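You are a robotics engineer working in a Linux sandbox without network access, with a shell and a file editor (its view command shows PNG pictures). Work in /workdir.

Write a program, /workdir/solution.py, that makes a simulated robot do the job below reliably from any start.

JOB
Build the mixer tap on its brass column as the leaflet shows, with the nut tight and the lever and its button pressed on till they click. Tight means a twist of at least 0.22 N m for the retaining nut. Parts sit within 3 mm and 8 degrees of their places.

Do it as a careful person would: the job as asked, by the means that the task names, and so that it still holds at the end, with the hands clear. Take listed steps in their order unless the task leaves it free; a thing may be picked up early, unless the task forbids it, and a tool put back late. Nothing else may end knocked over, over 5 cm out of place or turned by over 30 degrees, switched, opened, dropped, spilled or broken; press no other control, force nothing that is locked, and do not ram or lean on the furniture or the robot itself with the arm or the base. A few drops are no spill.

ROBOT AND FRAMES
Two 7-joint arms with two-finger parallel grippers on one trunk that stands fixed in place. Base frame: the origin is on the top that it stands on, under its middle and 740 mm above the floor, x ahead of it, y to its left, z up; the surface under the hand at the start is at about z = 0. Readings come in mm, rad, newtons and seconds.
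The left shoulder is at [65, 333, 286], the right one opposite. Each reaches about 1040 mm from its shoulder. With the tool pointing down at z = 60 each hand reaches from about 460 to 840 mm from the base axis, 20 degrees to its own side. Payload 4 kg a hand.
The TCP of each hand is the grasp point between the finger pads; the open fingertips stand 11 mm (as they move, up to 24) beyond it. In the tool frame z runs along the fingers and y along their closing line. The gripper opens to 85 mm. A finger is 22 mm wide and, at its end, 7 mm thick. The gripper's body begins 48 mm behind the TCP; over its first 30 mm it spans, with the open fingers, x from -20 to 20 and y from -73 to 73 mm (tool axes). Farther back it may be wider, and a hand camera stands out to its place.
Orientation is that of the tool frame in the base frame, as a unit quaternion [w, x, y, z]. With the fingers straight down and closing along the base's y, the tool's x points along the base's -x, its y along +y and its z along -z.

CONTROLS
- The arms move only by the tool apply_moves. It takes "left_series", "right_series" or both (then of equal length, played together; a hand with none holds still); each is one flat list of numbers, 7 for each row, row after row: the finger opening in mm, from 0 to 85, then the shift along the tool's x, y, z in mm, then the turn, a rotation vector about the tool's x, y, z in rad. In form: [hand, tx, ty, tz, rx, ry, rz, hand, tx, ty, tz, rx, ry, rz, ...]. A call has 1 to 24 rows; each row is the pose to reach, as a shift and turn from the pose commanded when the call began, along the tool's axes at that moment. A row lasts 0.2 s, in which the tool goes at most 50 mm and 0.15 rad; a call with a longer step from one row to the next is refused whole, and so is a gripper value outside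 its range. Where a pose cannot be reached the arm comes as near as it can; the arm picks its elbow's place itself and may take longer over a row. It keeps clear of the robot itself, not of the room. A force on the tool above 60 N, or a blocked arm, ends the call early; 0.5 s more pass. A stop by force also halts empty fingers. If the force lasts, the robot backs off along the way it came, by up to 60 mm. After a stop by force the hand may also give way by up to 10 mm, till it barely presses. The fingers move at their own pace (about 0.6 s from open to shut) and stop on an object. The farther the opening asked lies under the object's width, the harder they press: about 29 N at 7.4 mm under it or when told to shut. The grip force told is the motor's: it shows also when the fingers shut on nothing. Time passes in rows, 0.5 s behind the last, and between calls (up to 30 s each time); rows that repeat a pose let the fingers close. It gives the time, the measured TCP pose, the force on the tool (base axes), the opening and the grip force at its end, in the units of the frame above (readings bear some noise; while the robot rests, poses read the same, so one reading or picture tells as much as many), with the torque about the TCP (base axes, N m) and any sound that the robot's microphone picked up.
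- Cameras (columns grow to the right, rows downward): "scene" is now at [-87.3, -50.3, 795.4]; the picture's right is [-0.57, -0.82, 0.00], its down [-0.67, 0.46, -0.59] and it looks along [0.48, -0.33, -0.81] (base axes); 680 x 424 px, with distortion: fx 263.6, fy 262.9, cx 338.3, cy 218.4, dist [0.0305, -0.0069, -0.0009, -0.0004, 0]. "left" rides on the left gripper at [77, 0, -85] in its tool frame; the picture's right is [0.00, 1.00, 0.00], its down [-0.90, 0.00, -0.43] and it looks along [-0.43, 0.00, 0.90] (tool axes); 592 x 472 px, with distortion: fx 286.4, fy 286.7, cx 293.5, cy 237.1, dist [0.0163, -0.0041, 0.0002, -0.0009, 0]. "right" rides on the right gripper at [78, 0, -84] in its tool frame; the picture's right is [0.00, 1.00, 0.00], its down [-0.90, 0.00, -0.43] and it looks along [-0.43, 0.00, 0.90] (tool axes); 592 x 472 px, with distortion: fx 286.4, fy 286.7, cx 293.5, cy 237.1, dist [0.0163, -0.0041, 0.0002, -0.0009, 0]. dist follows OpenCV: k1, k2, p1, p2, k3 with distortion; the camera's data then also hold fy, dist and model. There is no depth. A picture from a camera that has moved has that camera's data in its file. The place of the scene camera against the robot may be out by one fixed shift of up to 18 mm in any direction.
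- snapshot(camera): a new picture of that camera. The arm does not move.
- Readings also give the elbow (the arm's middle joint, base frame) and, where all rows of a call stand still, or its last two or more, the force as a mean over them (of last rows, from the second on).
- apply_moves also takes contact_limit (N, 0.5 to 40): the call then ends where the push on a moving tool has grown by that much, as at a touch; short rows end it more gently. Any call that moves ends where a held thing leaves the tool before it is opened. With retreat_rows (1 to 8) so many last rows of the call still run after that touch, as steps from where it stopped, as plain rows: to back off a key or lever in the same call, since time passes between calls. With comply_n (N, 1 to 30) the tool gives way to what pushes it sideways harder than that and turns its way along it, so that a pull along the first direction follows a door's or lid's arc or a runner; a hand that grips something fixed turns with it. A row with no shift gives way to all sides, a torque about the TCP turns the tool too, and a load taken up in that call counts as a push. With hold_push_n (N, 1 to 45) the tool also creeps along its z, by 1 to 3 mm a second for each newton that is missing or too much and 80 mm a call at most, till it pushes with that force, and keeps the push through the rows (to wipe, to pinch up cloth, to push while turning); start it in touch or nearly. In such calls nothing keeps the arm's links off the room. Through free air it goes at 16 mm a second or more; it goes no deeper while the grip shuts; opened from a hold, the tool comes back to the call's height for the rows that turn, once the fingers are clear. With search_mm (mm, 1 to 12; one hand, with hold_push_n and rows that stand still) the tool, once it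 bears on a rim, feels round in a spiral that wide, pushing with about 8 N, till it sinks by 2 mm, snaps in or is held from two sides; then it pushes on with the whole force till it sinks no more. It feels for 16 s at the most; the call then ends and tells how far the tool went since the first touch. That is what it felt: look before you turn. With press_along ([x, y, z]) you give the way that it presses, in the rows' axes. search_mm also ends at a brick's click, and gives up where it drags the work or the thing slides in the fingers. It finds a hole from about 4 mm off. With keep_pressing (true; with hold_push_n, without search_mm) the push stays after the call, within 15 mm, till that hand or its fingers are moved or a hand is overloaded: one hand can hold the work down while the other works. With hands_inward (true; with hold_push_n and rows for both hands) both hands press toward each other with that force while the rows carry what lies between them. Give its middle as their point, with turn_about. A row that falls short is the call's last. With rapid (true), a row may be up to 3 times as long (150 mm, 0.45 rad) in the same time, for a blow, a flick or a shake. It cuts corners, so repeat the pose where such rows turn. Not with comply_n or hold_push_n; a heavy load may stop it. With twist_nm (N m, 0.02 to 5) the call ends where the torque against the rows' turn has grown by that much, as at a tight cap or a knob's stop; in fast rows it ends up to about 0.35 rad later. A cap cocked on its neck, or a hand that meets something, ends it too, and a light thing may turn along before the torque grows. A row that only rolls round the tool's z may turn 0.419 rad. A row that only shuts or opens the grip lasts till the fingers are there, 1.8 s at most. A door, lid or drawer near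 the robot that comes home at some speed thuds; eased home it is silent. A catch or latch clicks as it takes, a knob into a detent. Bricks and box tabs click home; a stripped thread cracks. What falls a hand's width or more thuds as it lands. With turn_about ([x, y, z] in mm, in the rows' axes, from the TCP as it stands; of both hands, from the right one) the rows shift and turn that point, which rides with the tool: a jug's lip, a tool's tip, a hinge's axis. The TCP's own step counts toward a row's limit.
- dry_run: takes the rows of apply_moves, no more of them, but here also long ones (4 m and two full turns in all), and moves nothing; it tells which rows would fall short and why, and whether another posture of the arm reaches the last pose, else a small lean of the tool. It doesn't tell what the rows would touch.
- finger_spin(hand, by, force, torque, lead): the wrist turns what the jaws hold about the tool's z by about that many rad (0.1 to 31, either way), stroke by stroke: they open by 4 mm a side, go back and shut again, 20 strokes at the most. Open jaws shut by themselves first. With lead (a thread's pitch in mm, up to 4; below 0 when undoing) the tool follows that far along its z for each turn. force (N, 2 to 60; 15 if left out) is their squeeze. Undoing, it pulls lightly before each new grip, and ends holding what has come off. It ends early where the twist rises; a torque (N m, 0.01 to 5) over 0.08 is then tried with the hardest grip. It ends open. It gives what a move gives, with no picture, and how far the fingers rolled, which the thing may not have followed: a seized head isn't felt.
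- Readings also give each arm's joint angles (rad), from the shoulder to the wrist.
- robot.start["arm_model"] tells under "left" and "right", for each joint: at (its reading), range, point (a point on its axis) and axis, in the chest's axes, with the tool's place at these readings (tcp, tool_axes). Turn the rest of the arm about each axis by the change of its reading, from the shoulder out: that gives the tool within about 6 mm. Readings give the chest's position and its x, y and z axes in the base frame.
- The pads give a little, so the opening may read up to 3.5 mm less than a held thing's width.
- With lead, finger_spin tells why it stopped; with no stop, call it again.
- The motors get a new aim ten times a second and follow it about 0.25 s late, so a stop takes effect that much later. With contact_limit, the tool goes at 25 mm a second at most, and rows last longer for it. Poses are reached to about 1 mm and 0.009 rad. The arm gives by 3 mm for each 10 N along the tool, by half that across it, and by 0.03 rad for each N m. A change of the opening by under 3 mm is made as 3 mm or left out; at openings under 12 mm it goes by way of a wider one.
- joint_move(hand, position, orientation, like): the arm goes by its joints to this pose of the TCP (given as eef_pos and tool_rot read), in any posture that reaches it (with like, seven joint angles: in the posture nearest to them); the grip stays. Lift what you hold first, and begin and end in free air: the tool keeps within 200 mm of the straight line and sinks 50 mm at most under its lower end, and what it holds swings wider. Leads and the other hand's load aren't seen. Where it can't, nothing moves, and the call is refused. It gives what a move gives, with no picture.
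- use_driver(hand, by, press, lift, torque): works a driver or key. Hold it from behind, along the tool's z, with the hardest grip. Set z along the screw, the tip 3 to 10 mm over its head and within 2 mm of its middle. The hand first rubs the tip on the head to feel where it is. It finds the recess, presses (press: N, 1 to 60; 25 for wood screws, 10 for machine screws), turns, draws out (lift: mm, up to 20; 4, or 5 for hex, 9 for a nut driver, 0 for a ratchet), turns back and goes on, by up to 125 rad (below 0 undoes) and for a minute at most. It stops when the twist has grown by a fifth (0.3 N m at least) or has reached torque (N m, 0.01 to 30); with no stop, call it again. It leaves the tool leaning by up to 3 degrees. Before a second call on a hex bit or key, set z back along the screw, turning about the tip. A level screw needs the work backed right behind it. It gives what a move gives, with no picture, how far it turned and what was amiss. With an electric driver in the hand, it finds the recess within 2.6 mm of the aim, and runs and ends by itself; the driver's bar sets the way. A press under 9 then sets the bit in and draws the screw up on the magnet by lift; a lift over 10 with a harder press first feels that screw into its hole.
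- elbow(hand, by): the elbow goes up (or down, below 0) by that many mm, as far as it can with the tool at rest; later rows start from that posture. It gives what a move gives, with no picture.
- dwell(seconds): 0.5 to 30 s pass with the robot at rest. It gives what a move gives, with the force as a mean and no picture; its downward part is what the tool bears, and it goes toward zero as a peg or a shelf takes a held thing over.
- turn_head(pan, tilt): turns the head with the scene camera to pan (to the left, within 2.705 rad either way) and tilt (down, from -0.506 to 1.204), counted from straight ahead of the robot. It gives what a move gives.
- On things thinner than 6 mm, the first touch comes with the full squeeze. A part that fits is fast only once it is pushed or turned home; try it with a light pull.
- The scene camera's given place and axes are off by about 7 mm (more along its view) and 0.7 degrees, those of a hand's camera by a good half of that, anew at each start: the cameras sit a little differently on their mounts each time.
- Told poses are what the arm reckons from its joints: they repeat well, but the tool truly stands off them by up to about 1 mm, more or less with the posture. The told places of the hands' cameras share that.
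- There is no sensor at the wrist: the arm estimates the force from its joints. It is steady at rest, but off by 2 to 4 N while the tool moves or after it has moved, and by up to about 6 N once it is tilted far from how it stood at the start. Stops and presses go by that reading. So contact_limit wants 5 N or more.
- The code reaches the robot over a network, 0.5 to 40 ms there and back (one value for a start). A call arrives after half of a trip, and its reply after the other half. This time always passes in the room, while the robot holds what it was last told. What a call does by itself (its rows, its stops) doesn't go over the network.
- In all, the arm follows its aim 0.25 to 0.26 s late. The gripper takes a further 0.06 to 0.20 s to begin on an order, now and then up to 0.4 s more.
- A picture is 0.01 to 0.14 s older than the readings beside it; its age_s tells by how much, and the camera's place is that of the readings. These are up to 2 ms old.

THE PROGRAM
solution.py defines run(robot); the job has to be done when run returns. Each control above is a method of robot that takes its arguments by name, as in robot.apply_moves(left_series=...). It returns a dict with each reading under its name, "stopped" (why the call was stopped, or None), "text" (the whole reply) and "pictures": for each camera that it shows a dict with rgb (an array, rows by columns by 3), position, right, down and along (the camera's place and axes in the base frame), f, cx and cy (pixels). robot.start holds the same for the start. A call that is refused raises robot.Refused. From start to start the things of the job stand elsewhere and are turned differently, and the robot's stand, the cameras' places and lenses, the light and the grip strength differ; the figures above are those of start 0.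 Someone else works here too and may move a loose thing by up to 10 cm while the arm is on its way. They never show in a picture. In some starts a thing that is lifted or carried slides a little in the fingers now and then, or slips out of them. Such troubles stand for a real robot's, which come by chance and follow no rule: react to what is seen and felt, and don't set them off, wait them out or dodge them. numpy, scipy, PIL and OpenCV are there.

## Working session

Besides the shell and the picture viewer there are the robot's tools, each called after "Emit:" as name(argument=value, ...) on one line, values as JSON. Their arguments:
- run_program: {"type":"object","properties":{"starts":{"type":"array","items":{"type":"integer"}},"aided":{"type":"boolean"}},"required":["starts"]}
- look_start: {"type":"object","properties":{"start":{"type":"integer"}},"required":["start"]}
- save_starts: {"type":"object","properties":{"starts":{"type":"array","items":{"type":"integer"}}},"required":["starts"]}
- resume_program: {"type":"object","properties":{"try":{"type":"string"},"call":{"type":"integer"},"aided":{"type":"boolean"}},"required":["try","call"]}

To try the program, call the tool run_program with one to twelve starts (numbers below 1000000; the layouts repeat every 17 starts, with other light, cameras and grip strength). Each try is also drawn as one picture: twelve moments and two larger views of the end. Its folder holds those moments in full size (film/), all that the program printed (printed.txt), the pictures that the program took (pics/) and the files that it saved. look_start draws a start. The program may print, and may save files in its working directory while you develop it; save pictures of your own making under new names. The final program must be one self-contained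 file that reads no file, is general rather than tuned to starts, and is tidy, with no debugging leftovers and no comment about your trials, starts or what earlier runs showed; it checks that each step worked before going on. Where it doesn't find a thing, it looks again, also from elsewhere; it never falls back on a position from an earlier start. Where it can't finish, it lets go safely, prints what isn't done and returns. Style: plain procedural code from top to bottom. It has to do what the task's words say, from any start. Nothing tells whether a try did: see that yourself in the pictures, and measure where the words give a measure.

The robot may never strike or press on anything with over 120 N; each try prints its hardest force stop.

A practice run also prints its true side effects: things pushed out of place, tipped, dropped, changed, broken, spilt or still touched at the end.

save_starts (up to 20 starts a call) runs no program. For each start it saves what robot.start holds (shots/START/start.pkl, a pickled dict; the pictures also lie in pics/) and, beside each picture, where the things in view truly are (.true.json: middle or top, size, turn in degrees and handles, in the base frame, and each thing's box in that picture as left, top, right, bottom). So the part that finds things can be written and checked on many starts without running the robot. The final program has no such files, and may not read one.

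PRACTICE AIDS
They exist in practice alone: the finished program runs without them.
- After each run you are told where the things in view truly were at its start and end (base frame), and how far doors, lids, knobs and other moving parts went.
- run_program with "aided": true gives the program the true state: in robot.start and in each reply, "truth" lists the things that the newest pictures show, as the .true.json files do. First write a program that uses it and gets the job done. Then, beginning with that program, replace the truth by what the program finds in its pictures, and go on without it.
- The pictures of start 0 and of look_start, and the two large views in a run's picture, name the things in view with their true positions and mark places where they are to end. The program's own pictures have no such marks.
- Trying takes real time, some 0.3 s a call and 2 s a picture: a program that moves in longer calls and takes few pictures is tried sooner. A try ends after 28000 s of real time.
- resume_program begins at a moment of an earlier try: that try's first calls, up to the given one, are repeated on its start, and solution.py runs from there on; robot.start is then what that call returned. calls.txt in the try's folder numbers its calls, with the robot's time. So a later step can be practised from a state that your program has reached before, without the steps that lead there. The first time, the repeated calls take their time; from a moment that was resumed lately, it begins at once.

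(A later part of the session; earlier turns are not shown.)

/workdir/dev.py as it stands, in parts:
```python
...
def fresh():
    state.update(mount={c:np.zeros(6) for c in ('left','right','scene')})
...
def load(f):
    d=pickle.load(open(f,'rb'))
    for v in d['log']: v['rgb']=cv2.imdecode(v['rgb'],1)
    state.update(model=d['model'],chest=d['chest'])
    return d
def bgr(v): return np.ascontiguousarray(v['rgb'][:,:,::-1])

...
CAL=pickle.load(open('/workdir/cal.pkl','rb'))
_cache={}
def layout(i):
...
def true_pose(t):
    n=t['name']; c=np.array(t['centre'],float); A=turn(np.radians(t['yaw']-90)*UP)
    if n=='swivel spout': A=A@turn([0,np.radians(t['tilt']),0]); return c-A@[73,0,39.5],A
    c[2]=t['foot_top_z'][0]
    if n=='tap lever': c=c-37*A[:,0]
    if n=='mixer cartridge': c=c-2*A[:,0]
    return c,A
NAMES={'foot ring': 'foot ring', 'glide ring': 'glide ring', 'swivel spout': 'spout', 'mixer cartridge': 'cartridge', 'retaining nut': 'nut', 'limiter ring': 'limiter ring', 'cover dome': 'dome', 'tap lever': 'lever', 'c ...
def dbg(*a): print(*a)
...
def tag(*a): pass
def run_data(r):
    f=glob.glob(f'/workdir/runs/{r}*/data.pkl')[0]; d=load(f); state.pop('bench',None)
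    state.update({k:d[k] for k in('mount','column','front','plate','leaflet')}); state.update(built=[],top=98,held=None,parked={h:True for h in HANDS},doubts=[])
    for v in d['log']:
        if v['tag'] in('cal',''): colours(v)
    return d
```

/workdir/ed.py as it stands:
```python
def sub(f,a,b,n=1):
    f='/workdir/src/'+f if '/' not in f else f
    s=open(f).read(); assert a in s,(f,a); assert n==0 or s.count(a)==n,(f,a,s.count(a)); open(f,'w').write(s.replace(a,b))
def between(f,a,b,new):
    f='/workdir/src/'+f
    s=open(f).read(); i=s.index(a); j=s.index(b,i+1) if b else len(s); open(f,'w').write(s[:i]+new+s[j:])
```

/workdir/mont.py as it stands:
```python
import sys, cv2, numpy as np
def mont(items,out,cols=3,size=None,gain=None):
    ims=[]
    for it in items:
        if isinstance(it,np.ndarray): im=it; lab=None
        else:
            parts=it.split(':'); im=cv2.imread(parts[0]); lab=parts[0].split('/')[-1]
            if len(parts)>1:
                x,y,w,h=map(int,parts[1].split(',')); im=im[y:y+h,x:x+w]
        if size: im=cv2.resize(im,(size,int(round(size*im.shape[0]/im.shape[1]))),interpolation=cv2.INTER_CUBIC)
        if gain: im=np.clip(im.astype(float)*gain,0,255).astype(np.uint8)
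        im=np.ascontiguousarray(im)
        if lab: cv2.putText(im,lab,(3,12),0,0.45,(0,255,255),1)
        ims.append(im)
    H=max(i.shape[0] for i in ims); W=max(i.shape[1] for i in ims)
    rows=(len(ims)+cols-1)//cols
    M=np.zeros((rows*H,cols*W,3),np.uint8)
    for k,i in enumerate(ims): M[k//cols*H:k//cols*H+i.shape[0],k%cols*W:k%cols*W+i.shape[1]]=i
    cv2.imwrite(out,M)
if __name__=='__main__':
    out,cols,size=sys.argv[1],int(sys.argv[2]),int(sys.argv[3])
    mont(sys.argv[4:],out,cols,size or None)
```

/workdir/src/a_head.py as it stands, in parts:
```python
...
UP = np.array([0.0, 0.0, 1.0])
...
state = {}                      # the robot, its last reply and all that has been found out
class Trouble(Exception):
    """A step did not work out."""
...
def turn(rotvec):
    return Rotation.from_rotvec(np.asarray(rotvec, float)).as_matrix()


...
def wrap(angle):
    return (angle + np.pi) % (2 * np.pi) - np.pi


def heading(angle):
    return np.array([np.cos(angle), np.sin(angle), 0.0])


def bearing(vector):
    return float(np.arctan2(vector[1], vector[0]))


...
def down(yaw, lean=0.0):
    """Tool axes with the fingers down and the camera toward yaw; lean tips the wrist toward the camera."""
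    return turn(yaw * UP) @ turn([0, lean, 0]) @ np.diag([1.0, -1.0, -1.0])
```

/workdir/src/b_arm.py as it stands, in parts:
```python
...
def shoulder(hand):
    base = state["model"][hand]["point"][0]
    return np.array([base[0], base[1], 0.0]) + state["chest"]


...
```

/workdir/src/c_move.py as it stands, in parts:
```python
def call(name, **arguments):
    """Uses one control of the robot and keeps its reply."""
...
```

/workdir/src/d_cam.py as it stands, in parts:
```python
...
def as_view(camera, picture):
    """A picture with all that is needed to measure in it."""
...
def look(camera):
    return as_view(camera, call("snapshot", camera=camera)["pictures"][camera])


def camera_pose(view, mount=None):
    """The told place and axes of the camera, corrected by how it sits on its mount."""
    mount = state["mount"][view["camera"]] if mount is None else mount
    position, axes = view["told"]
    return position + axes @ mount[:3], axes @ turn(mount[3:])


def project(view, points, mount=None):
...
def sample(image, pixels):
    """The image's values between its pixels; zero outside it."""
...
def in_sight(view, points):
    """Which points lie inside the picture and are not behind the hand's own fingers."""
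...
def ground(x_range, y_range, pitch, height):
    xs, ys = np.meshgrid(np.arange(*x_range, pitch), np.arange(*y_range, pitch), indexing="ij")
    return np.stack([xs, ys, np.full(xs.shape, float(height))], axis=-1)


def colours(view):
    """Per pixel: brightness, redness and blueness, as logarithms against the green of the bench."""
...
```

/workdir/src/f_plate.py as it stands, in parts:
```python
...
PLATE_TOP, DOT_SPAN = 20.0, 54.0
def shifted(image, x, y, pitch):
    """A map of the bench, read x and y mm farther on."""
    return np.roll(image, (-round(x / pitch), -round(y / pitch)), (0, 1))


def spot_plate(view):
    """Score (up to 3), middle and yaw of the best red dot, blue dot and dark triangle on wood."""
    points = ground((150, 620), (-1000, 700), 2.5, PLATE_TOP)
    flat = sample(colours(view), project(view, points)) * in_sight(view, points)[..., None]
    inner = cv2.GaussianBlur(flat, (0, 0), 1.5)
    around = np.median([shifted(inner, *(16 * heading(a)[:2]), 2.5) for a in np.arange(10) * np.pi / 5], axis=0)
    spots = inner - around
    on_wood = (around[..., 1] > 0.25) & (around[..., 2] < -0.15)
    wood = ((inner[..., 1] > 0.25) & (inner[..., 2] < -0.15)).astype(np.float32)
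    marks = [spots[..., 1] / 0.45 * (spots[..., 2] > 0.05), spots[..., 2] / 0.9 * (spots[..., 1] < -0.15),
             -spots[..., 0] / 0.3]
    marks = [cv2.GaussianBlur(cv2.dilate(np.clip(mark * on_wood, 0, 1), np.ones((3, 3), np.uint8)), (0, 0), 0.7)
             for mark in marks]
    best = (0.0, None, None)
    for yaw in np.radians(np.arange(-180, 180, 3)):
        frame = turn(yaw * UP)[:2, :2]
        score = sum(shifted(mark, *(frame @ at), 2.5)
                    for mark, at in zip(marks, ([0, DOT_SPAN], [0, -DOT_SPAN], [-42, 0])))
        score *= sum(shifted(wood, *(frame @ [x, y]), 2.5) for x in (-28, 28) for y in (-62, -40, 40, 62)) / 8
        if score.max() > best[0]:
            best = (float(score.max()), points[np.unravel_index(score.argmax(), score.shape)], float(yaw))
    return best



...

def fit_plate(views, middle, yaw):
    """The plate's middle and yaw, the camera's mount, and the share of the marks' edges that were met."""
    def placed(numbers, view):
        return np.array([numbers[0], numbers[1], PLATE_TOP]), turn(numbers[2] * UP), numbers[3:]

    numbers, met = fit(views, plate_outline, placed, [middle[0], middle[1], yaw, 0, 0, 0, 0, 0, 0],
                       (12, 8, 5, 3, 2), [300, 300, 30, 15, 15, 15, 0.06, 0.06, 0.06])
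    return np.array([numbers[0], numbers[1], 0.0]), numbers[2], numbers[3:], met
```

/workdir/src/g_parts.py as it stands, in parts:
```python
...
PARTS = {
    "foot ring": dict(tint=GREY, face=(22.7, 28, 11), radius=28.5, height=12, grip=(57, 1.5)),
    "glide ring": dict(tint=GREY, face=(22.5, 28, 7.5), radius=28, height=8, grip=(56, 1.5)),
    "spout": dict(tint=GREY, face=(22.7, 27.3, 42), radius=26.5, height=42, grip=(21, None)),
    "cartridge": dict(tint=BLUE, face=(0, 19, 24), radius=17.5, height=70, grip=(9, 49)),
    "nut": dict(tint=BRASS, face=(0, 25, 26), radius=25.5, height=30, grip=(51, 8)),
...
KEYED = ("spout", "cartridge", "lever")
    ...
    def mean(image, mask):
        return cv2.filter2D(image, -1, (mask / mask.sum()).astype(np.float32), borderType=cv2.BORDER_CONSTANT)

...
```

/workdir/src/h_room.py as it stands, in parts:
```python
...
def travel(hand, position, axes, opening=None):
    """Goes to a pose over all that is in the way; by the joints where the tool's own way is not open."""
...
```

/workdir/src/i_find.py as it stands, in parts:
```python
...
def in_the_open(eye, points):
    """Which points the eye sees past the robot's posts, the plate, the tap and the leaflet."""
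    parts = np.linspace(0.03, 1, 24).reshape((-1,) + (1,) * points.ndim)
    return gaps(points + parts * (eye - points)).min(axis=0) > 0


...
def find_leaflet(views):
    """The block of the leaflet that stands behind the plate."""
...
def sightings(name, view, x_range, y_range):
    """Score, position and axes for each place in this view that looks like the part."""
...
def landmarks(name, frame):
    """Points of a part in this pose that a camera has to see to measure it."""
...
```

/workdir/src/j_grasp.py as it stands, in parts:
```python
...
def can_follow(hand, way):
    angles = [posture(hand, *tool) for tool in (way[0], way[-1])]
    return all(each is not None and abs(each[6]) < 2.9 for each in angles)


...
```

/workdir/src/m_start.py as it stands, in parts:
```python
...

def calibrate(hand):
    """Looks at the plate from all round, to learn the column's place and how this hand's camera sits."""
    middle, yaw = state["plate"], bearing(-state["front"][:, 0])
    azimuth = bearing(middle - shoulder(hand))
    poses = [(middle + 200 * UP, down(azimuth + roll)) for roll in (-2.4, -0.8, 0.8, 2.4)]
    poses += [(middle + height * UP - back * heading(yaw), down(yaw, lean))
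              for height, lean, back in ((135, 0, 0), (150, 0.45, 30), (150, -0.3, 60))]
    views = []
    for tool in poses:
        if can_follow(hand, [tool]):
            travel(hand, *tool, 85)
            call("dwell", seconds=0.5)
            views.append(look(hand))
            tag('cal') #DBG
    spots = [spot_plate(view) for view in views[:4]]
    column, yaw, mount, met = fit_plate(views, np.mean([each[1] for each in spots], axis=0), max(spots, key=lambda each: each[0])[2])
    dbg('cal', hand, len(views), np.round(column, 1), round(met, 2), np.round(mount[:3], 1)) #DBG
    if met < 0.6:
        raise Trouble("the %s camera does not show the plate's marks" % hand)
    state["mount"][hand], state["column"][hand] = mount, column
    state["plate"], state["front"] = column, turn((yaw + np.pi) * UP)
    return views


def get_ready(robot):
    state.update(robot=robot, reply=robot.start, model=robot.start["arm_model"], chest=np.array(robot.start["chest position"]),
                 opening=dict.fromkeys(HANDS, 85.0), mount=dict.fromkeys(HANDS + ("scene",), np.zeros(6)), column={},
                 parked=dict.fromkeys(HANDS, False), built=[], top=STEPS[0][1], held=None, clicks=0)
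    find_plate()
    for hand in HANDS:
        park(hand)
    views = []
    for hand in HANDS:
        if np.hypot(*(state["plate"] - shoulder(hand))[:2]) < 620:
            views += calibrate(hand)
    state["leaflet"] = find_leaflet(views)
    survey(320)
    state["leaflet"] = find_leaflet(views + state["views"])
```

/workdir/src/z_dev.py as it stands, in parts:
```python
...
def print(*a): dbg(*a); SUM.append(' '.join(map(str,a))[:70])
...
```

View /workdir/v/a.png

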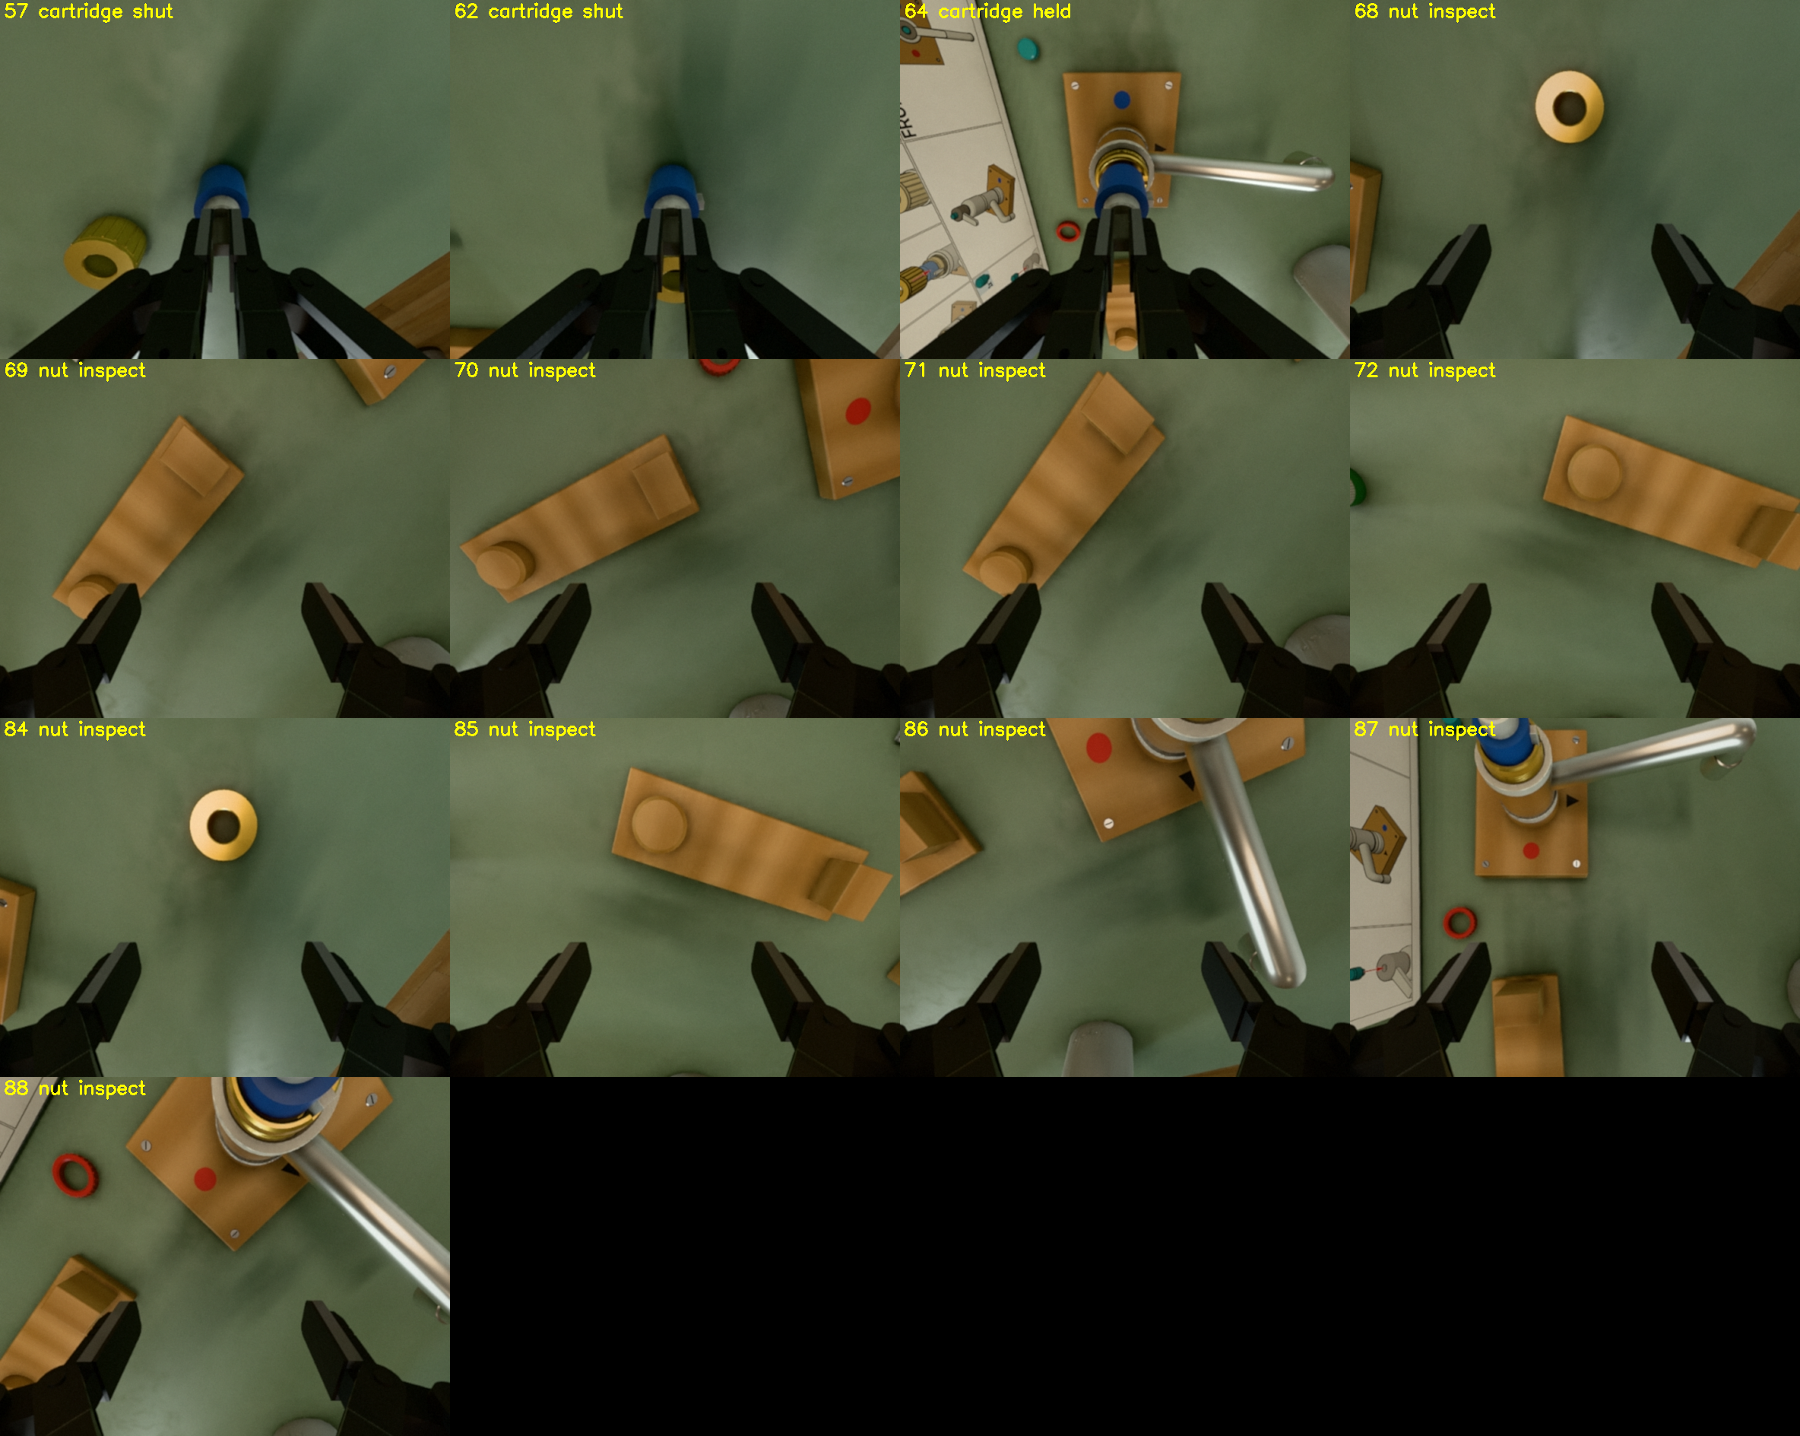

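```bash
cd /workdir && python3 - <<'E'
exec(open('dev.py').read())
ims=[]
d=load('runs/025_start106/data.pkl'); 
for i,v in enumerate(d['log'][:9]):
    s=spot_plate(v); print(i,v['camera'],round(s[0],2),s[1],s[2],v['bench'])
ims+=[bgr(d['log'][i]) for i in (0,1,2,3)]
d=run_data('025_start104')
cal=[v for v in d['log'] if v['tag']=='cal' and v['camera']=='right']
for v in cal: s=spot_plate(v); print(round(s[0],2),s[1],s[2],v['bench'])
ims+=[bgr(v) for v in cal[:4]]
mont(ims,'v/a.png',4,450)
E
```

```text
0 scene 2.09 [400. -50.  20.] -0.10471975511965978 [ 4.92 -0.17 -0.18]
1 right 2.0 [385.  -22.5  20. ] 0.0 [ 4.52 -0.22 -0.23]
2 left 2.0 [380.  -37.5  20. ] 0.0 [ 4.76 -0.19 -0.21]
3 scene 1.92 [392.5 -47.5  20. ] 0.0 [ 4.9  -0.17 -0.18]
4 left 1.27 [377.5 -35.   20. ] -0.20943951023931956 [ 4.78 -0.19 -0.21]
5 right 1.99 [385.  -37.5  20. ] 0.0 [ 4.69 -0.19 -0.2 ]
6 scene 1.95 [392.5 -47.5  20. ] 0.0 [ 4.87 -0.18 -0.18]
7 left 1.25 [387.5 -35.   20. ] -0.05235987755982989 [ 4.84 -0.19 -0.2 ]
8 right 1.99 [385.  -37.5  20. ] 0.0 [ 4.68 -0.19 -0.2 ]
2.0 [ 385. -135.   20.] 0.0 [ 4.48 -0.13 -0.33]
2.03 [ 382.5 -137.5   20. ] 0.20943951023931956 [ 4.53 -0.13 -0.32]
1.05 [ 405. -145.   20.] 0.15707963267948966 [ 4.53 -0.13 -0.33]
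2.0 [ 385. -130.   20.] 0.05235987755982989 [ 4.51 -0.13 -0.32]
2.0 [ 400.  -132.5   20. ] -0.20943951023931956 [ 4.53 -0.13 -0.32]
2.04 [ 365. -140.   20.] 0.5759586531581288 [ 4.66 -0.13 -0.27]
3.0 [ 390.  -137.5   20. ] 0.0 [ 4.53 -0.13 -0.33]
```

View /workdir/v/a.png

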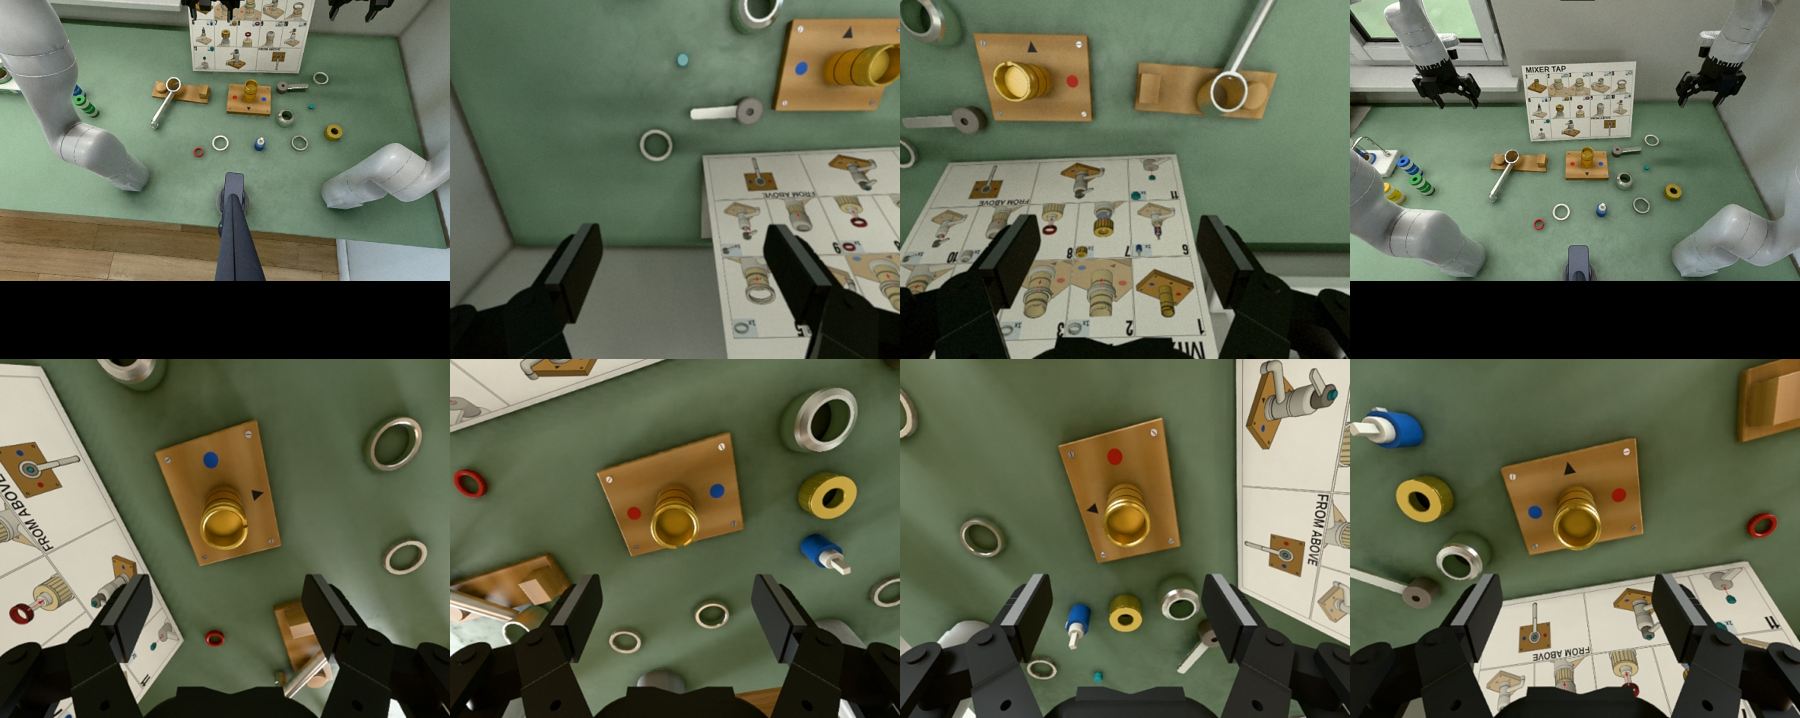

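Emit:
save_starts(starts=[200,201,202,203,204,205,206,207,208,209,210,211,212,213,214,215,216,217,218,219])

```text
shots/200: start.pkl, pics/000_scene.true.json, pics/000_right.true.json, pics/000_left.true.json
shots/201: start.pkl, pics/000_scene.true.json, pics/000_right.true.json, pics/000_left.true.json
shots/202: start.pkl, pics/000_scene.true.json, pics/000_right.true.json, pics/000_left.true.json
shots/203: start.pkl, pics/000_scene.true.json, pics/000_right.true.json, pics/000_left.true.json
shots/204: start.pkl, pics/000_scene.true.json, pics/000_right.true.json, pics/000_left.true.json
shots/205: start.pkl, pics/000_scene.true.json, pics/000_right.true.json, pics/000_left.true.json
shots/206: start.pkl, pics/000_scene.true.json, pics/000_right.true.json, pics/000_left.true.json
shots/207: start.pkl, pics/000_scene.true.json, pics/000_right.true.json, pics/000_left.true.json
shots/208: start.pkl, pics/000_scene.true.json, pics/000_right.true.json, pics/000_left.true.json
shots/209: start.pkl, pics/000_scene.true.json, pics/000_right.true.json, pics/000_left.true.json
shots/210: start.pkl, pics/000_scene.true.json, pics/000_right.true.json, pics/000_left.true.json
shots/211: start.pkl, pics/000_scene.true.json, pics/000_right.true.json, pics/000_left.true.json
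shots/212: start.pkl, pics/000_scene.true.json, pics/000_right.true.json, pics/000_left.true.json
shots/213: start.pkl, pics/000_scene.true.json, pics/000_right.true.json, pics/000_left.true.json
shots/214: start.pkl, pics/000_scene.true.json, pics/000_right.true.json, pics/000_left.true.json
shots/215: start.pkl, pics/000_scene.true.json, pics/000_right.true.json, pics/000_left.true.json
shots/216: start.pkl, pics/000_scene.true.json, pics/000_right.true.json, pics/000_left.true.json
shots/217: start.pkl, pics/000_scene.true.json, pics/000_right.true.json, pics/000_left.true.json
shots/218: start.pkl, pics/000_scene.true.json, pics/000_right.true.json, pics/000_left.true.json
shots/219: start.pkl, pics/000_scene.true.json, pics/000_right.true.json, pics/000_left.true.json
```

Emit:
save_starts(starts=[220,221,222,223,224,225,226,227,228,229,230,231,232,233,234,235,236,237,238,239])

```text
shots/220: start.pkl, pics/000_scene.true.json, pics/000_right.true.json, pics/000_left.true.json
shots/221: start.pkl, pics/000_scene.true.json, pics/000_right.true.json, pics/000_left.true.json
shots/222: start.pkl, pics/000_scene.true.json, pics/000_right.true.json, pics/000_left.true.json
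shots/223: start.pkl, pics/000_scene.true.json, pics/000_right.true.json, pics/000_left.true.json
shots/224: start.pkl, pics/000_scene.true.json, pics/000_right.true.json, pics/000_left.true.json
shots/225: start.pkl, pics/000_scene.true.json, pics/000_right.true.json, pics/000_left.true.json
shots/226: start.pkl, pics/000_scene.true.json, pics/000_right.true.json, pics/000_left.true.json
shots/227: start.pkl, pics/000_scene.true.json, pics/000_right.true.json, pics/000_left.true.json
shots/228: start.pkl, pics/000_scene.true.json, pics/000_right.true.json, pics/000_left.true.json
shots/229: start.pkl, pics/000_scene.true.json, pics/000_right.true.json, pics/000_left.true.json
shots/230: start.pkl, pics/000_scene.true.json, pics/000_right.true.json, pics/000_left.true.json
shots/231: start.pkl, pics/000_scene.true.json, pics/000_right.true.json, pics/000_left.true.json
shots/232: start.pkl, pics/000_scene.true.json, pics/000_right.true.json, pics/000_left.true.json
shots/233: start.pkl, pics/000_scene.true.json, pics/000_right.true.json, pics/000_left.true.json
shots/234: start.pkl, pics/000_scene.true.json, pics/000_right.true.json, pics/000_left.true.json
shots/235: start.pkl, pics/000_scene.true.json, pics/000_right.true.json, pics/000_left.true.json
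shots/236: start.pkl, pics/000_scene.true.json, pics/000_right.true.json, pics/000_left.true.json
shots/237: start.pkl, pics/000_scene.true.json, pics/000_right.true.json, pics/000_left.true.json
shots/238: start.pkl, pics/000_scene.true.json, pics/000_right.true.json, pics/000_left.true.json
shots/239: start.pkl, pics/000_scene.true.json, pics/000_right.true.json, pics/000_left.true.json
```

Emit:
save_starts(starts=[240,241,242,243,244,245,246,247,248,249,250,251,252,253,254,255,256,257,258,259])

```text
shots/240: start.pkl, pics/000_scene.true.json, pics/000_right.true.json, pics/000_left.true.json
shots/241: start.pkl, pics/000_scene.true.json, pics/000_right.true.json, pics/000_left.true.json
shots/242: start.pkl, pics/000_scene.true.json, pics/000_right.true.json, pics/000_left.true.json
shots/243: start.pkl, pics/000_scene.true.json, pics/000_right.true.json, pics/000_left.true.json
shots/244: start.pkl, pics/000_scene.true.json, pics/000_right.true.json, pics/000_left.true.json
shots/245: start.pkl, pics/000_scene.true.json, pics/000_right.true.json, pics/000_left.true.json
shots/246: start.pkl, pics/000_scene.true.json, pics/000_right.true.json, pics/000_left.true.json
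shots/247: start.pkl, pics/000_scene.true.json, pics/000_right.true.json, pics/000_left.true.json
shots/248: start.pkl, pics/000_scene.true.json, pics/000_right.true.json, pics/000_left.true.json
shots/249: start.pkl, pics/000_scene.true.json, pics/000_right.true.json, pics/000_left.true.json
shots/250: start.pkl, pics/000_scene.true.json, pics/000_right.true.json, pics/000_left.true.json
shots/251: start.pkl, pics/000_scene.true.json, pics/000_right.true.json, pics/000_left.true.json
shots/252: start.pkl, pics/000_scene.true.json, pics/000_right.true.json, pics/000_left.true.json
shots/253: start.pkl, pics/000_scene.true.json, pics/000_right.true.json, pics/000_left.true.json
shots/254: start.pkl, pics/000_scene.true.json, pics/000_right.true.json, pics/000_left.true.json
shots/255: start.pkl, pics/000_scene.true.json, pics/000_right.true.json, pics/000_left.true.json
shots/256: start.pkl, pics/000_scene.true.json, pics/000_right.true.json, pics/000_left.true.json
shots/257: start.pkl, pics/000_scene.true.json, pics/000_right.true.json, pics/000_left.true.json
shots/258: start.pkl, pics/000_scene.true.json, pics/000_right.true.json, pics/000_left.true.json
shots/259: start.pkl, pics/000_scene.true.json, pics/000_right.true.json, pics/000_left.true.json
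```

```bash
cd /workdir && ls shots | tr '\n' ' '
cat >> dev.py <<'E'
PLATE={}
def plate_true(start):
    if not PLATE:
        for i in range(17):
            c=np.mean([x[0] for x in CAL[i].values()],0); PLATE[i]=np.array([round((c[0]-35)/50)*50+35,round((c[1]-15)/50)*50+15,0.])
    return PLATE[start%17]
def shot(s):
    r=pickle.load(open(f'/workdir/shots/{s}/start.pkl','rb')); fresh(); state.pop('bench',None); state['reply']=r
    return [as_view(c,p) for c,p in r['pictures'].items()]
E
python3 - <<'E'
exec(open('dev.py').read())
print([(i,plate_true(i)[:2],[round(x[1],3) for x in CAL[i].values()]) for i in range(17)])
ims=[]
for s in range(200,260,2):
    vs=shot(s); ims.append(cv2.resize(bgr([v for v in vs if v['camera']=='scene'][0]),(340,212)))
mont(ims,'v/a.png',5,340)
E
```

```text
0 1 10 11 12 13 14 15 16 17 18 2 20 200 201 202 203 204 205 206 207 208 209 210 211 212 213 214 215 216 217 218 219 220 221 222 223 224 225 226 227 228 229 230 231 232 233 234 235 236 237 238 239 240 241 242 243 244 245 246 247 248 249 250 251 252 253 254 255 256 257 258 259 3 34 4 5 6 7 8 9 [(0, array([ 385., -385.]), [np.float64(0.002)]), (1, array([335., 115.]), [np.float64(0.003), np.float64(0.001)]), (2, array([ 385., -135.]), [np.float64(0.0), np.float64(0.005)]), (3, array([ 385., -485.]), [np.float64(-0.004)]), (4, array([385., -35.]), [np.float64(-0.001), np.float64(0.001)]), (5, array([ 385., -435.]), [np.float64(0.003)]), (6, array([385.,  65.]), [np.float64(0.003), np.float64(0.001)]), (7, array([385.,  65.]), [np.float64(0.001), np.float64(0.001)]), (8, array([ 385., -435.]), [np.float64(-0.0)]), (9, array([ 385., -535.]), [np.float64(-0.002)]), (10, array([ 385., -385.]), [np.float64(-0.001)]), (11, array([385.,  65.]), [np.float64(-0.001), np.float64(-0.0)]), (12, array([385.,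 -35.]), [np.float64(-0.0), np.float64(-0.001)]), (13, array([ 385., -435.]), [np.float64(0.001)]), (14, array([ 385., -535.]), [np.float64(-0.002)]), (15, array([ 385., -385.]), [np.float64(0.003)]), (16, array([385., -35.]), [np.float64(-0.001), np.float64(0.0)])]
```

View /workdir/v/a.png

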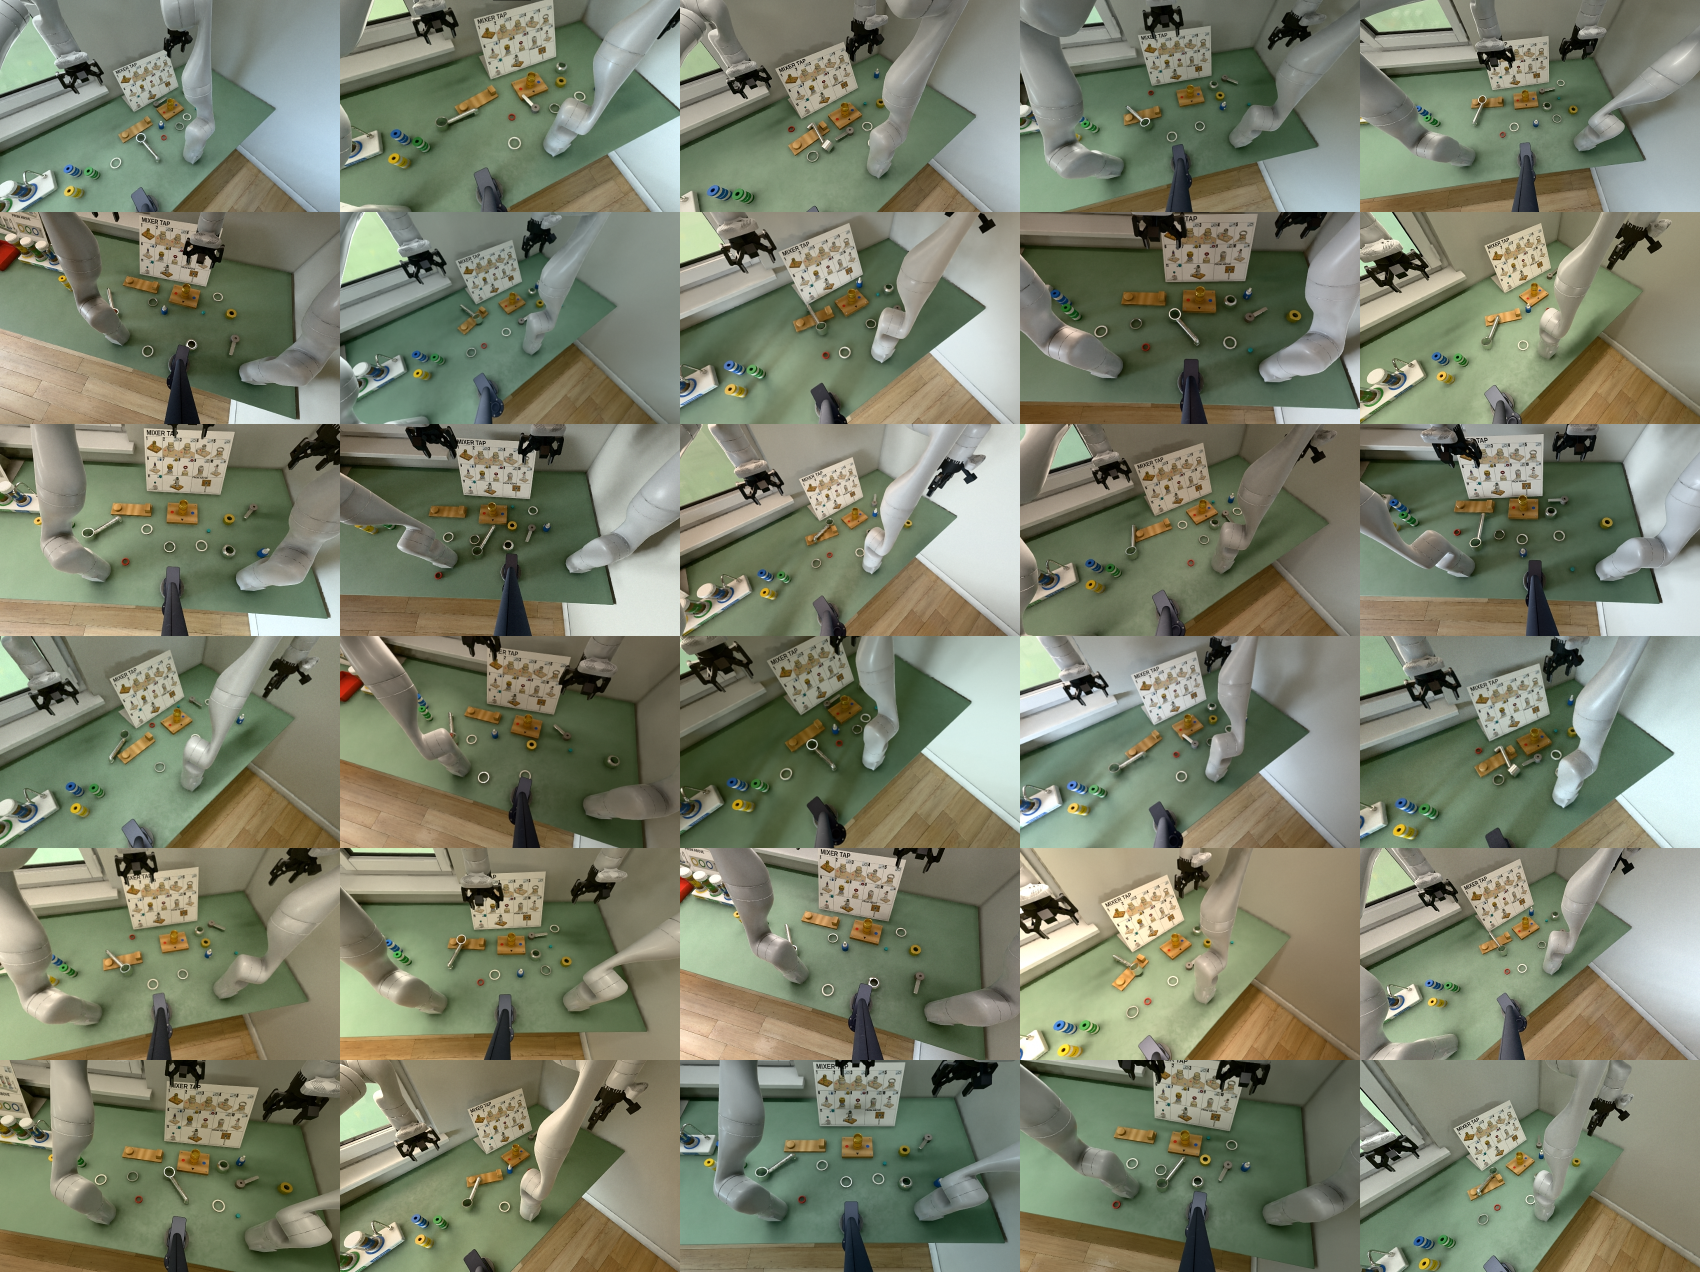

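```bash
cd /workdir && cat > t_pl2.py <<'E'
exec(open('dev.py').read())
rows=[]; B=[]
def feats(view,mid):
    points = ground((mid[0]-100, mid[0]+100), (mid[1]-120,mid[1]+120), 2.5, PLATE_TOP)
    ins=in_sight(view, points)
    if ins.mean()<0.8: return
    flat = sample(colours(view), project(view, points)) * ins[..., None]
    inner = cv2.GaussianBlur(flat, (0, 0), 1.5)
    around = np.median([shifted(inner, *(16 * heading(a)[:2]), 2.5) for a in np.arange(10) * np.pi / 5], axis=0)
    sp=inner-around; out=[]
    for at,f in (([0,54],sp[...,1]),([0,-54],sp[...,2]-sp[...,1]),([-42,0],-sp[...,0])):
        m=np.linalg.norm(points[...,:2]-mid[:2]-at,axis=-1)<22
        i=np.unravel_index(np.where(m,f,-9).argmax(),f.shape); out+=[*sp[i],*around[i][1:]]
    return out
for s in range(200,260):
    for v in shot(s):
        f=feats(v,plate_true(s)); colours(v); B.append(v['bench'])
        if f: rows.append([v['camera']=='scene']+f)
R=np.array(rows,float)
for sc in (1,0):
    X=R[R[:,0]==sc][:,1:]; print(len(X)); print(np.percentile(X,[3,10,50,90,97],axis=0))
print(np.percentile(B,[0,3,50,97,100],axis=0))
E
python3 t_pl2.py
```

```text
60
[[-0.65  0.23 -0.41  0.47 -0.8  -0.3  -0.68  0.38  0.39 -0.69 -0.62 -0.   -0.44  0.25 -0.74]
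 [-0.6   0.51 -0.33  0.48 -0.65 -0.29 -0.62  0.55  0.4  -0.56 -0.58  0.01 -0.37  0.27 -0.68]
 [-0.52  0.66 -0.18  0.51 -0.46 -0.21 -0.4   0.81  0.43 -0.36 -0.45  0.04 -0.08  0.43 -0.43]
 [-0.41  0.8  -0.05  0.57 -0.34 -0.08 -0.22  1.05  0.49 -0.27 -0.33  0.07  0.03  0.51 -0.34]
 [-0.23  0.84 -0.02  0.61 -0.32  0.02 -0.07  1.22  0.52 -0.25 -0.25  0.09  0.1   0.53 -0.32]]
58
[[-0.97  0.12 -1.33  0.38 -1.1  -0.37 -1.15  0.38  0.37 -1.7  -0.67 -0.12 -0.38  0.37 -0.55]
 [-0.86  0.16 -1.    0.41 -0.97 -0.35 -1.04  0.55  0.39 -1.33 -0.63 -0.09  0.1   0.39 -0.5 ]
 [-0.54  0.83  0.02  0.46 -0.46 -0.29 -0.74  0.93  0.43 -0.34 -0.5  -0.05  0.15  0.42 -0.31]
 [-0.34  1.02  0.15  0.53 -0.29  0.43 -0.07  1.17  0.49 -0.22 -0.42 -0.01  0.21  0.49 -0.22]
 [-0.17  1.05  0.19  0.54 -0.26  0.56 -0.06  1.26  0.51 -0.17 -0.38  0.05  0.25  0.5  -0.18]]
[[ 4.28 -0.49 -0.36]
 [ 4.38 -0.26 -0.31]
 [ 4.75 -0.15 -0.23]
 [ 5.04 -0.07 -0.12]
 [ 5.21  0.03 -0.09]]
```

```bash
cd /workdir && python3 - <<'E'
exec(open('/workdir/ed.py').read())
sub('f_plate.py','''    marks = [spots[..., 1] / 0.45 * (spots[..., 2] > 0.05), spots[..., 2] / 0.9 * (spots[..., 1] < -0.15),
             -spots[..., 0] / 0.3]
''','''    marks = [spots[..., 1] / 0.45, np.minimum(spots[..., 2] / 0.5, -spots[..., 1] / 0.2), -spots[..., 0] / 0.3]
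''')
sub('f_plate.py','on_wood = (around[..., 1] > 0.25) & (around[..., 2] < -0.15)','on_wood = (around[..., 1] > 0.22) & (around[..., 2] < -0.08)')
sub('f_plate.py','wood = ((inner[..., 1] > 0.25) & (inner[..., 2] < -0.15))','wood = ((inner[..., 1] > 0.22) & (inner[..., 2] < -0.08))')
E
cat > t_pl3.py <<'E'
exec(open('dev.py').read())
out=[]; false=[]
for s in list(range(200,260))[int(sys.argv[1])::2]:
    r=[(spot_plate(v),v['camera']) for v in shot(s)]
    for (sc,m,y),c in r:
        if m is not None and (np.linalg.norm((m-plate_true(s))[:2])>35 or abs(y)>0.3): false.append((round(sc,2),s,c,int(np.linalg.norm((m-plate_true(s))[:2])),round(y,1)))
    (sc,m,y),c=max(r,key=lambda e:e[0][0]); out.append((round(sc,2),s,c,int(np.linalg.norm((m-plate_true(s))[:2])),round(y,2)))
print(sorted(out)[:6]); print('max err',max(o[3] for o in out),max(abs(o[4]) for o in out)); print('false',sorted(false)[::-1][:6])
E
(python3 t_pl3.py 0 & python3 t_pl3.py 1; wait)
```

```text
[(2.95, 224, 'scene', 11, 0.0), (3.0, 200, 'right', 2, 0.0), (3.0, 202, 'scene', 2, 0.0), (3.0, 204, 'scene', 2, 0.0), (3.0, 206, 'left', 3, 0.0), (3.0, 208, 'left', 7, 0.0)]
max err 29 0.05
false [(2.02, 252, 'right', 18, -0.4), (1.5, 258, 'right', 58, -1.2), (1.37, 224, 'right', 56, -1.2), (1.25, 254, 'left', 43, 0.7), (1.25, 246, 'left', 44, 1.0), (1.25, 224, 'left', 45, 0.8)]
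[(2.85, 247, 'scene', 11, 0.0), (2.9, 241, 'scene', 12, 0.0), (2.96, 211, 'scene', 5, 0.0), (2.98, 251, 'scene', 16, 0.0), (3.0, 201, 'scene', 44, 0.0), (3.0, 203, 'scene', 7, 0.0)]
max err 44 0.05
false [(3.0, 201, 'scene', 44, 0.0), (2.11, 201, 'right', 30, -0.4), (2.01, 247, 'right', 21, -0.5), (1.82, 219, 'right', 21, -0.4), (1.49, 241, 'right', 59, -1.2), (1.36, 207, 'left', 212, 2.8)]
```

```bash
cd /workdir && python3 - <<'E'
exec(open('/workdir/ed.py').read())
between('m_start.py','def calibrate','def get_ready','''def plate_views(hand, poses):
    views = []
    for tool in poses:
        if can_follow(hand, [tool]):
            travel(hand, *tool, 85)
            call("dwell", seconds=0.5)
            views.append(look(hand))
            tag('cal') #DBG
    return views


def calibrate(hand):
    """Looks at the plate from all round, to learn the column's place and how this hand's camera sits."""
    middle, yaw = state["plate"], bearing(-state["front"][:, 0])
    azimuth = bearing(middle - shoulder(hand))
    views = plate_views(hand, [(middle + 200 * UP, down(azimuth + roll)) for roll in (-2.4, -0.8, 0.8, 2.4)])
    guesses = [middle] + [place for score, place, _ in map(spot_plate, views) if score > 1.5]
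    guesses.append(np.median(guesses, axis=0))
    middle, yaw, mount, met = max((fit_plate(views, guess, yaw, np.zeros(6)) for guess in guesses), key=lambda each: each[3])
    if met > 0.5:
        state["plate"] = middle
        views += plate_views(hand, [(middle + height * UP - back * heading(yaw), down(yaw, lean))
                                    for height, lean, back in ((135, 0, 0), (150, 0.45, 30), (150, -0.3, 60))])
        middle, yaw, mount, met = fit_plate(views, middle, yaw, mount)
    dbg('cal', hand, len(views), np.round(middle, 1), round(met, 2), np.round(mount[:3], 1)) #DBG
    if met <= 0.5:
        raise Trouble("the %s camera does not show the plate's marks" % hand)
    state["mount"][hand], state["column"][hand] = mount, middle
    state["plate"], state["front"] = middle, turn((yaw + np.pi) * UP)
    return views


''')
sub('f_plate.py','def fit_plate(views, middle, yaw):','def fit_plate(views, middle, yaw, mount):')
sub('f_plate.py','[middle[0], middle[1], yaw, 0, 0, 0, 0, 0, 0]','[middle[0], middle[1], yaw, *mount]')
E
cat >> dev.py <<'E'
def all_runs(first=8):
    """yields (label, data) with state set up"""
    for i in range(17):
        if first>9: break
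        d=layout(i); state['doubts']=[]; state['views']=[v for v in d['log'] if v['camera'] in CAL[i]]
        state['leaflet']=find_leaflet([v for v in state['views'] if v['tag'] in('cal','survey')])
        d['views']=state['views']; yield f'L{i}',d
        _cache.pop(i)
    for f in sorted(glob.glob('/workdir/runs/0*/data.pkl')):
        r=f.split('/')[3]
        if int(r[:3])<max(first,23): continue
        d=run_data(r)
        if not d['column']: continue
        d['views']=[v for v in d['log'] if v['camera'] in d['column']]; yield r[1:3]+'_'+r.split('start')[1],d
E
cat > t_det.py <<'E'
exec(open('dev.py').read())
# close-view detection: true score and best false score
part=int(sys.argv[1]); want=sys.argv[2:]
res=[]
for k,(lab,d) in enumerate(all_runs()):
    if k%2!=part: continue
    for i,v in enumerate(d['log']):
        if v['camera'] not in state['column'] or not v['truth'] or v.get('held') or v['tag'].endswith(('shut','hover','left')): continue
        eye=camera_pose(v)[0]
        if eye[2]>345 or eye[2]<170: continue
        state['built']=['spout'] if any(t['name']=='swivel spout' and abs(t['centre'][2]-78)<5 for t in v['truth']) else []
        for t in v['truth']:
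            n=NAMES.get(t['name'])
            if not n or (want and n.split()[0] not in want) or t['foot_top_z'][0]>10 or t['tilt']>30: continue
            p,A=true_pose(t)
            if np.hypot(*(p-eye)[:2])>0.45*eye[2] or (n!='spout' and eye[2]>290): continue
            L=landmarks(n,(p,A))
            if not in_sight(v,L).all() or in_the_open(eye,L).mean()<0.8: continue
            f=sightings(n,v,*[(m-160,m+160) for m in p[:2]])
            same=[true_pose(u)[0] for u in v['truth'] if NAMES.get(u['name'])==n or (n.endswith(('t ring','e ring')) and u['name'] in('foot ring','glide ring'))]
            tr=[e for e in f if np.hypot(*(e[1]-p)[:2])<8]; fa=[e for e in f if min(np.hypot(*(e[1]-q)[:2]) for q in same)>8]
            yaw=abs(wrap(bearing(tr[0][2][:,0])-bearing(A[:,0]))) if tr and n in KEYED else 0
            res.append((n,lab,i,tr[0][0] if tr else 0,fa[0][0] if fa else 0,np.hypot(*(tr[0][1]-p)[:2]) if tr else 0,yaw,np.hypot(*(p-eye)[:2])/eye[2],p))
pickle.dump(res,open(f'v/det{part}.pkl','wb'))
E
cat > t_detr.py <<'E'
exec(open('dev.py').read())
R=sum([pickle.load(open(f'v/det{p}.pkl','rb')) for p in (0,1)],[])
for n in PARTS:
    r=[e for e in R if e[0]==n]
    if not r: continue
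    print(n,len(r),'true',np.percentile([e[3] for e in r],[5,25,50]),'low',[f'{e[1]}:{e[2]} {e[3]:.2f}' for e in sorted(r,key=lambda e:e[3])[:5]],'\n    false',[f'{e[1]}:{e[2]} {e[4]:.2f}' for e in sorted(r,key=lambda e:-e[4])[:3]],'err',np.percentile([e[5] for e in r],[50,95]),'yaw',np.percentile([e[6] for e in r],[50,95,100]))
E
time (python3 t_det.py 0 & python3 t_det.py 1; wait); python3 t_detr.py
```

```text
Traceback (most recent call last):
  File "/workdir/t_det.py", line 8, in <module>
    if v['camera'] not in state['column'] or not v['truth'] or v.get('held') or v['tag'].endswith(('shut','hover','left')): continue
                                                 ~^^^^^^^^^
KeyError: 'truth'
Traceback (most recent call last):
  File "/workdir/t_det.py", line 8, in <module>
    if v['camera'] not in state['column'] or not v['truth'] or v.get('held') or v['tag'].endswith(('shut','hover','left')): continue
                                                 ~^^^^^^^^^
KeyError: 'truth'

real	0m1.664s
user	0m2.373s
sys	0m0.170s
Traceback (most recent call last):
  File "/workdir/t_detr.py", line 2, in <module>
    R=sum([pickle.load(open(f'v/det{p}.pkl','rb')) for p in (0,1)],[])
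                       ~~~~^^^^^^^^^^^^^^^^^^^^^^
FileNotFoundError: [Errno 2] No such file or directory: 'v/det0.pkl'
```

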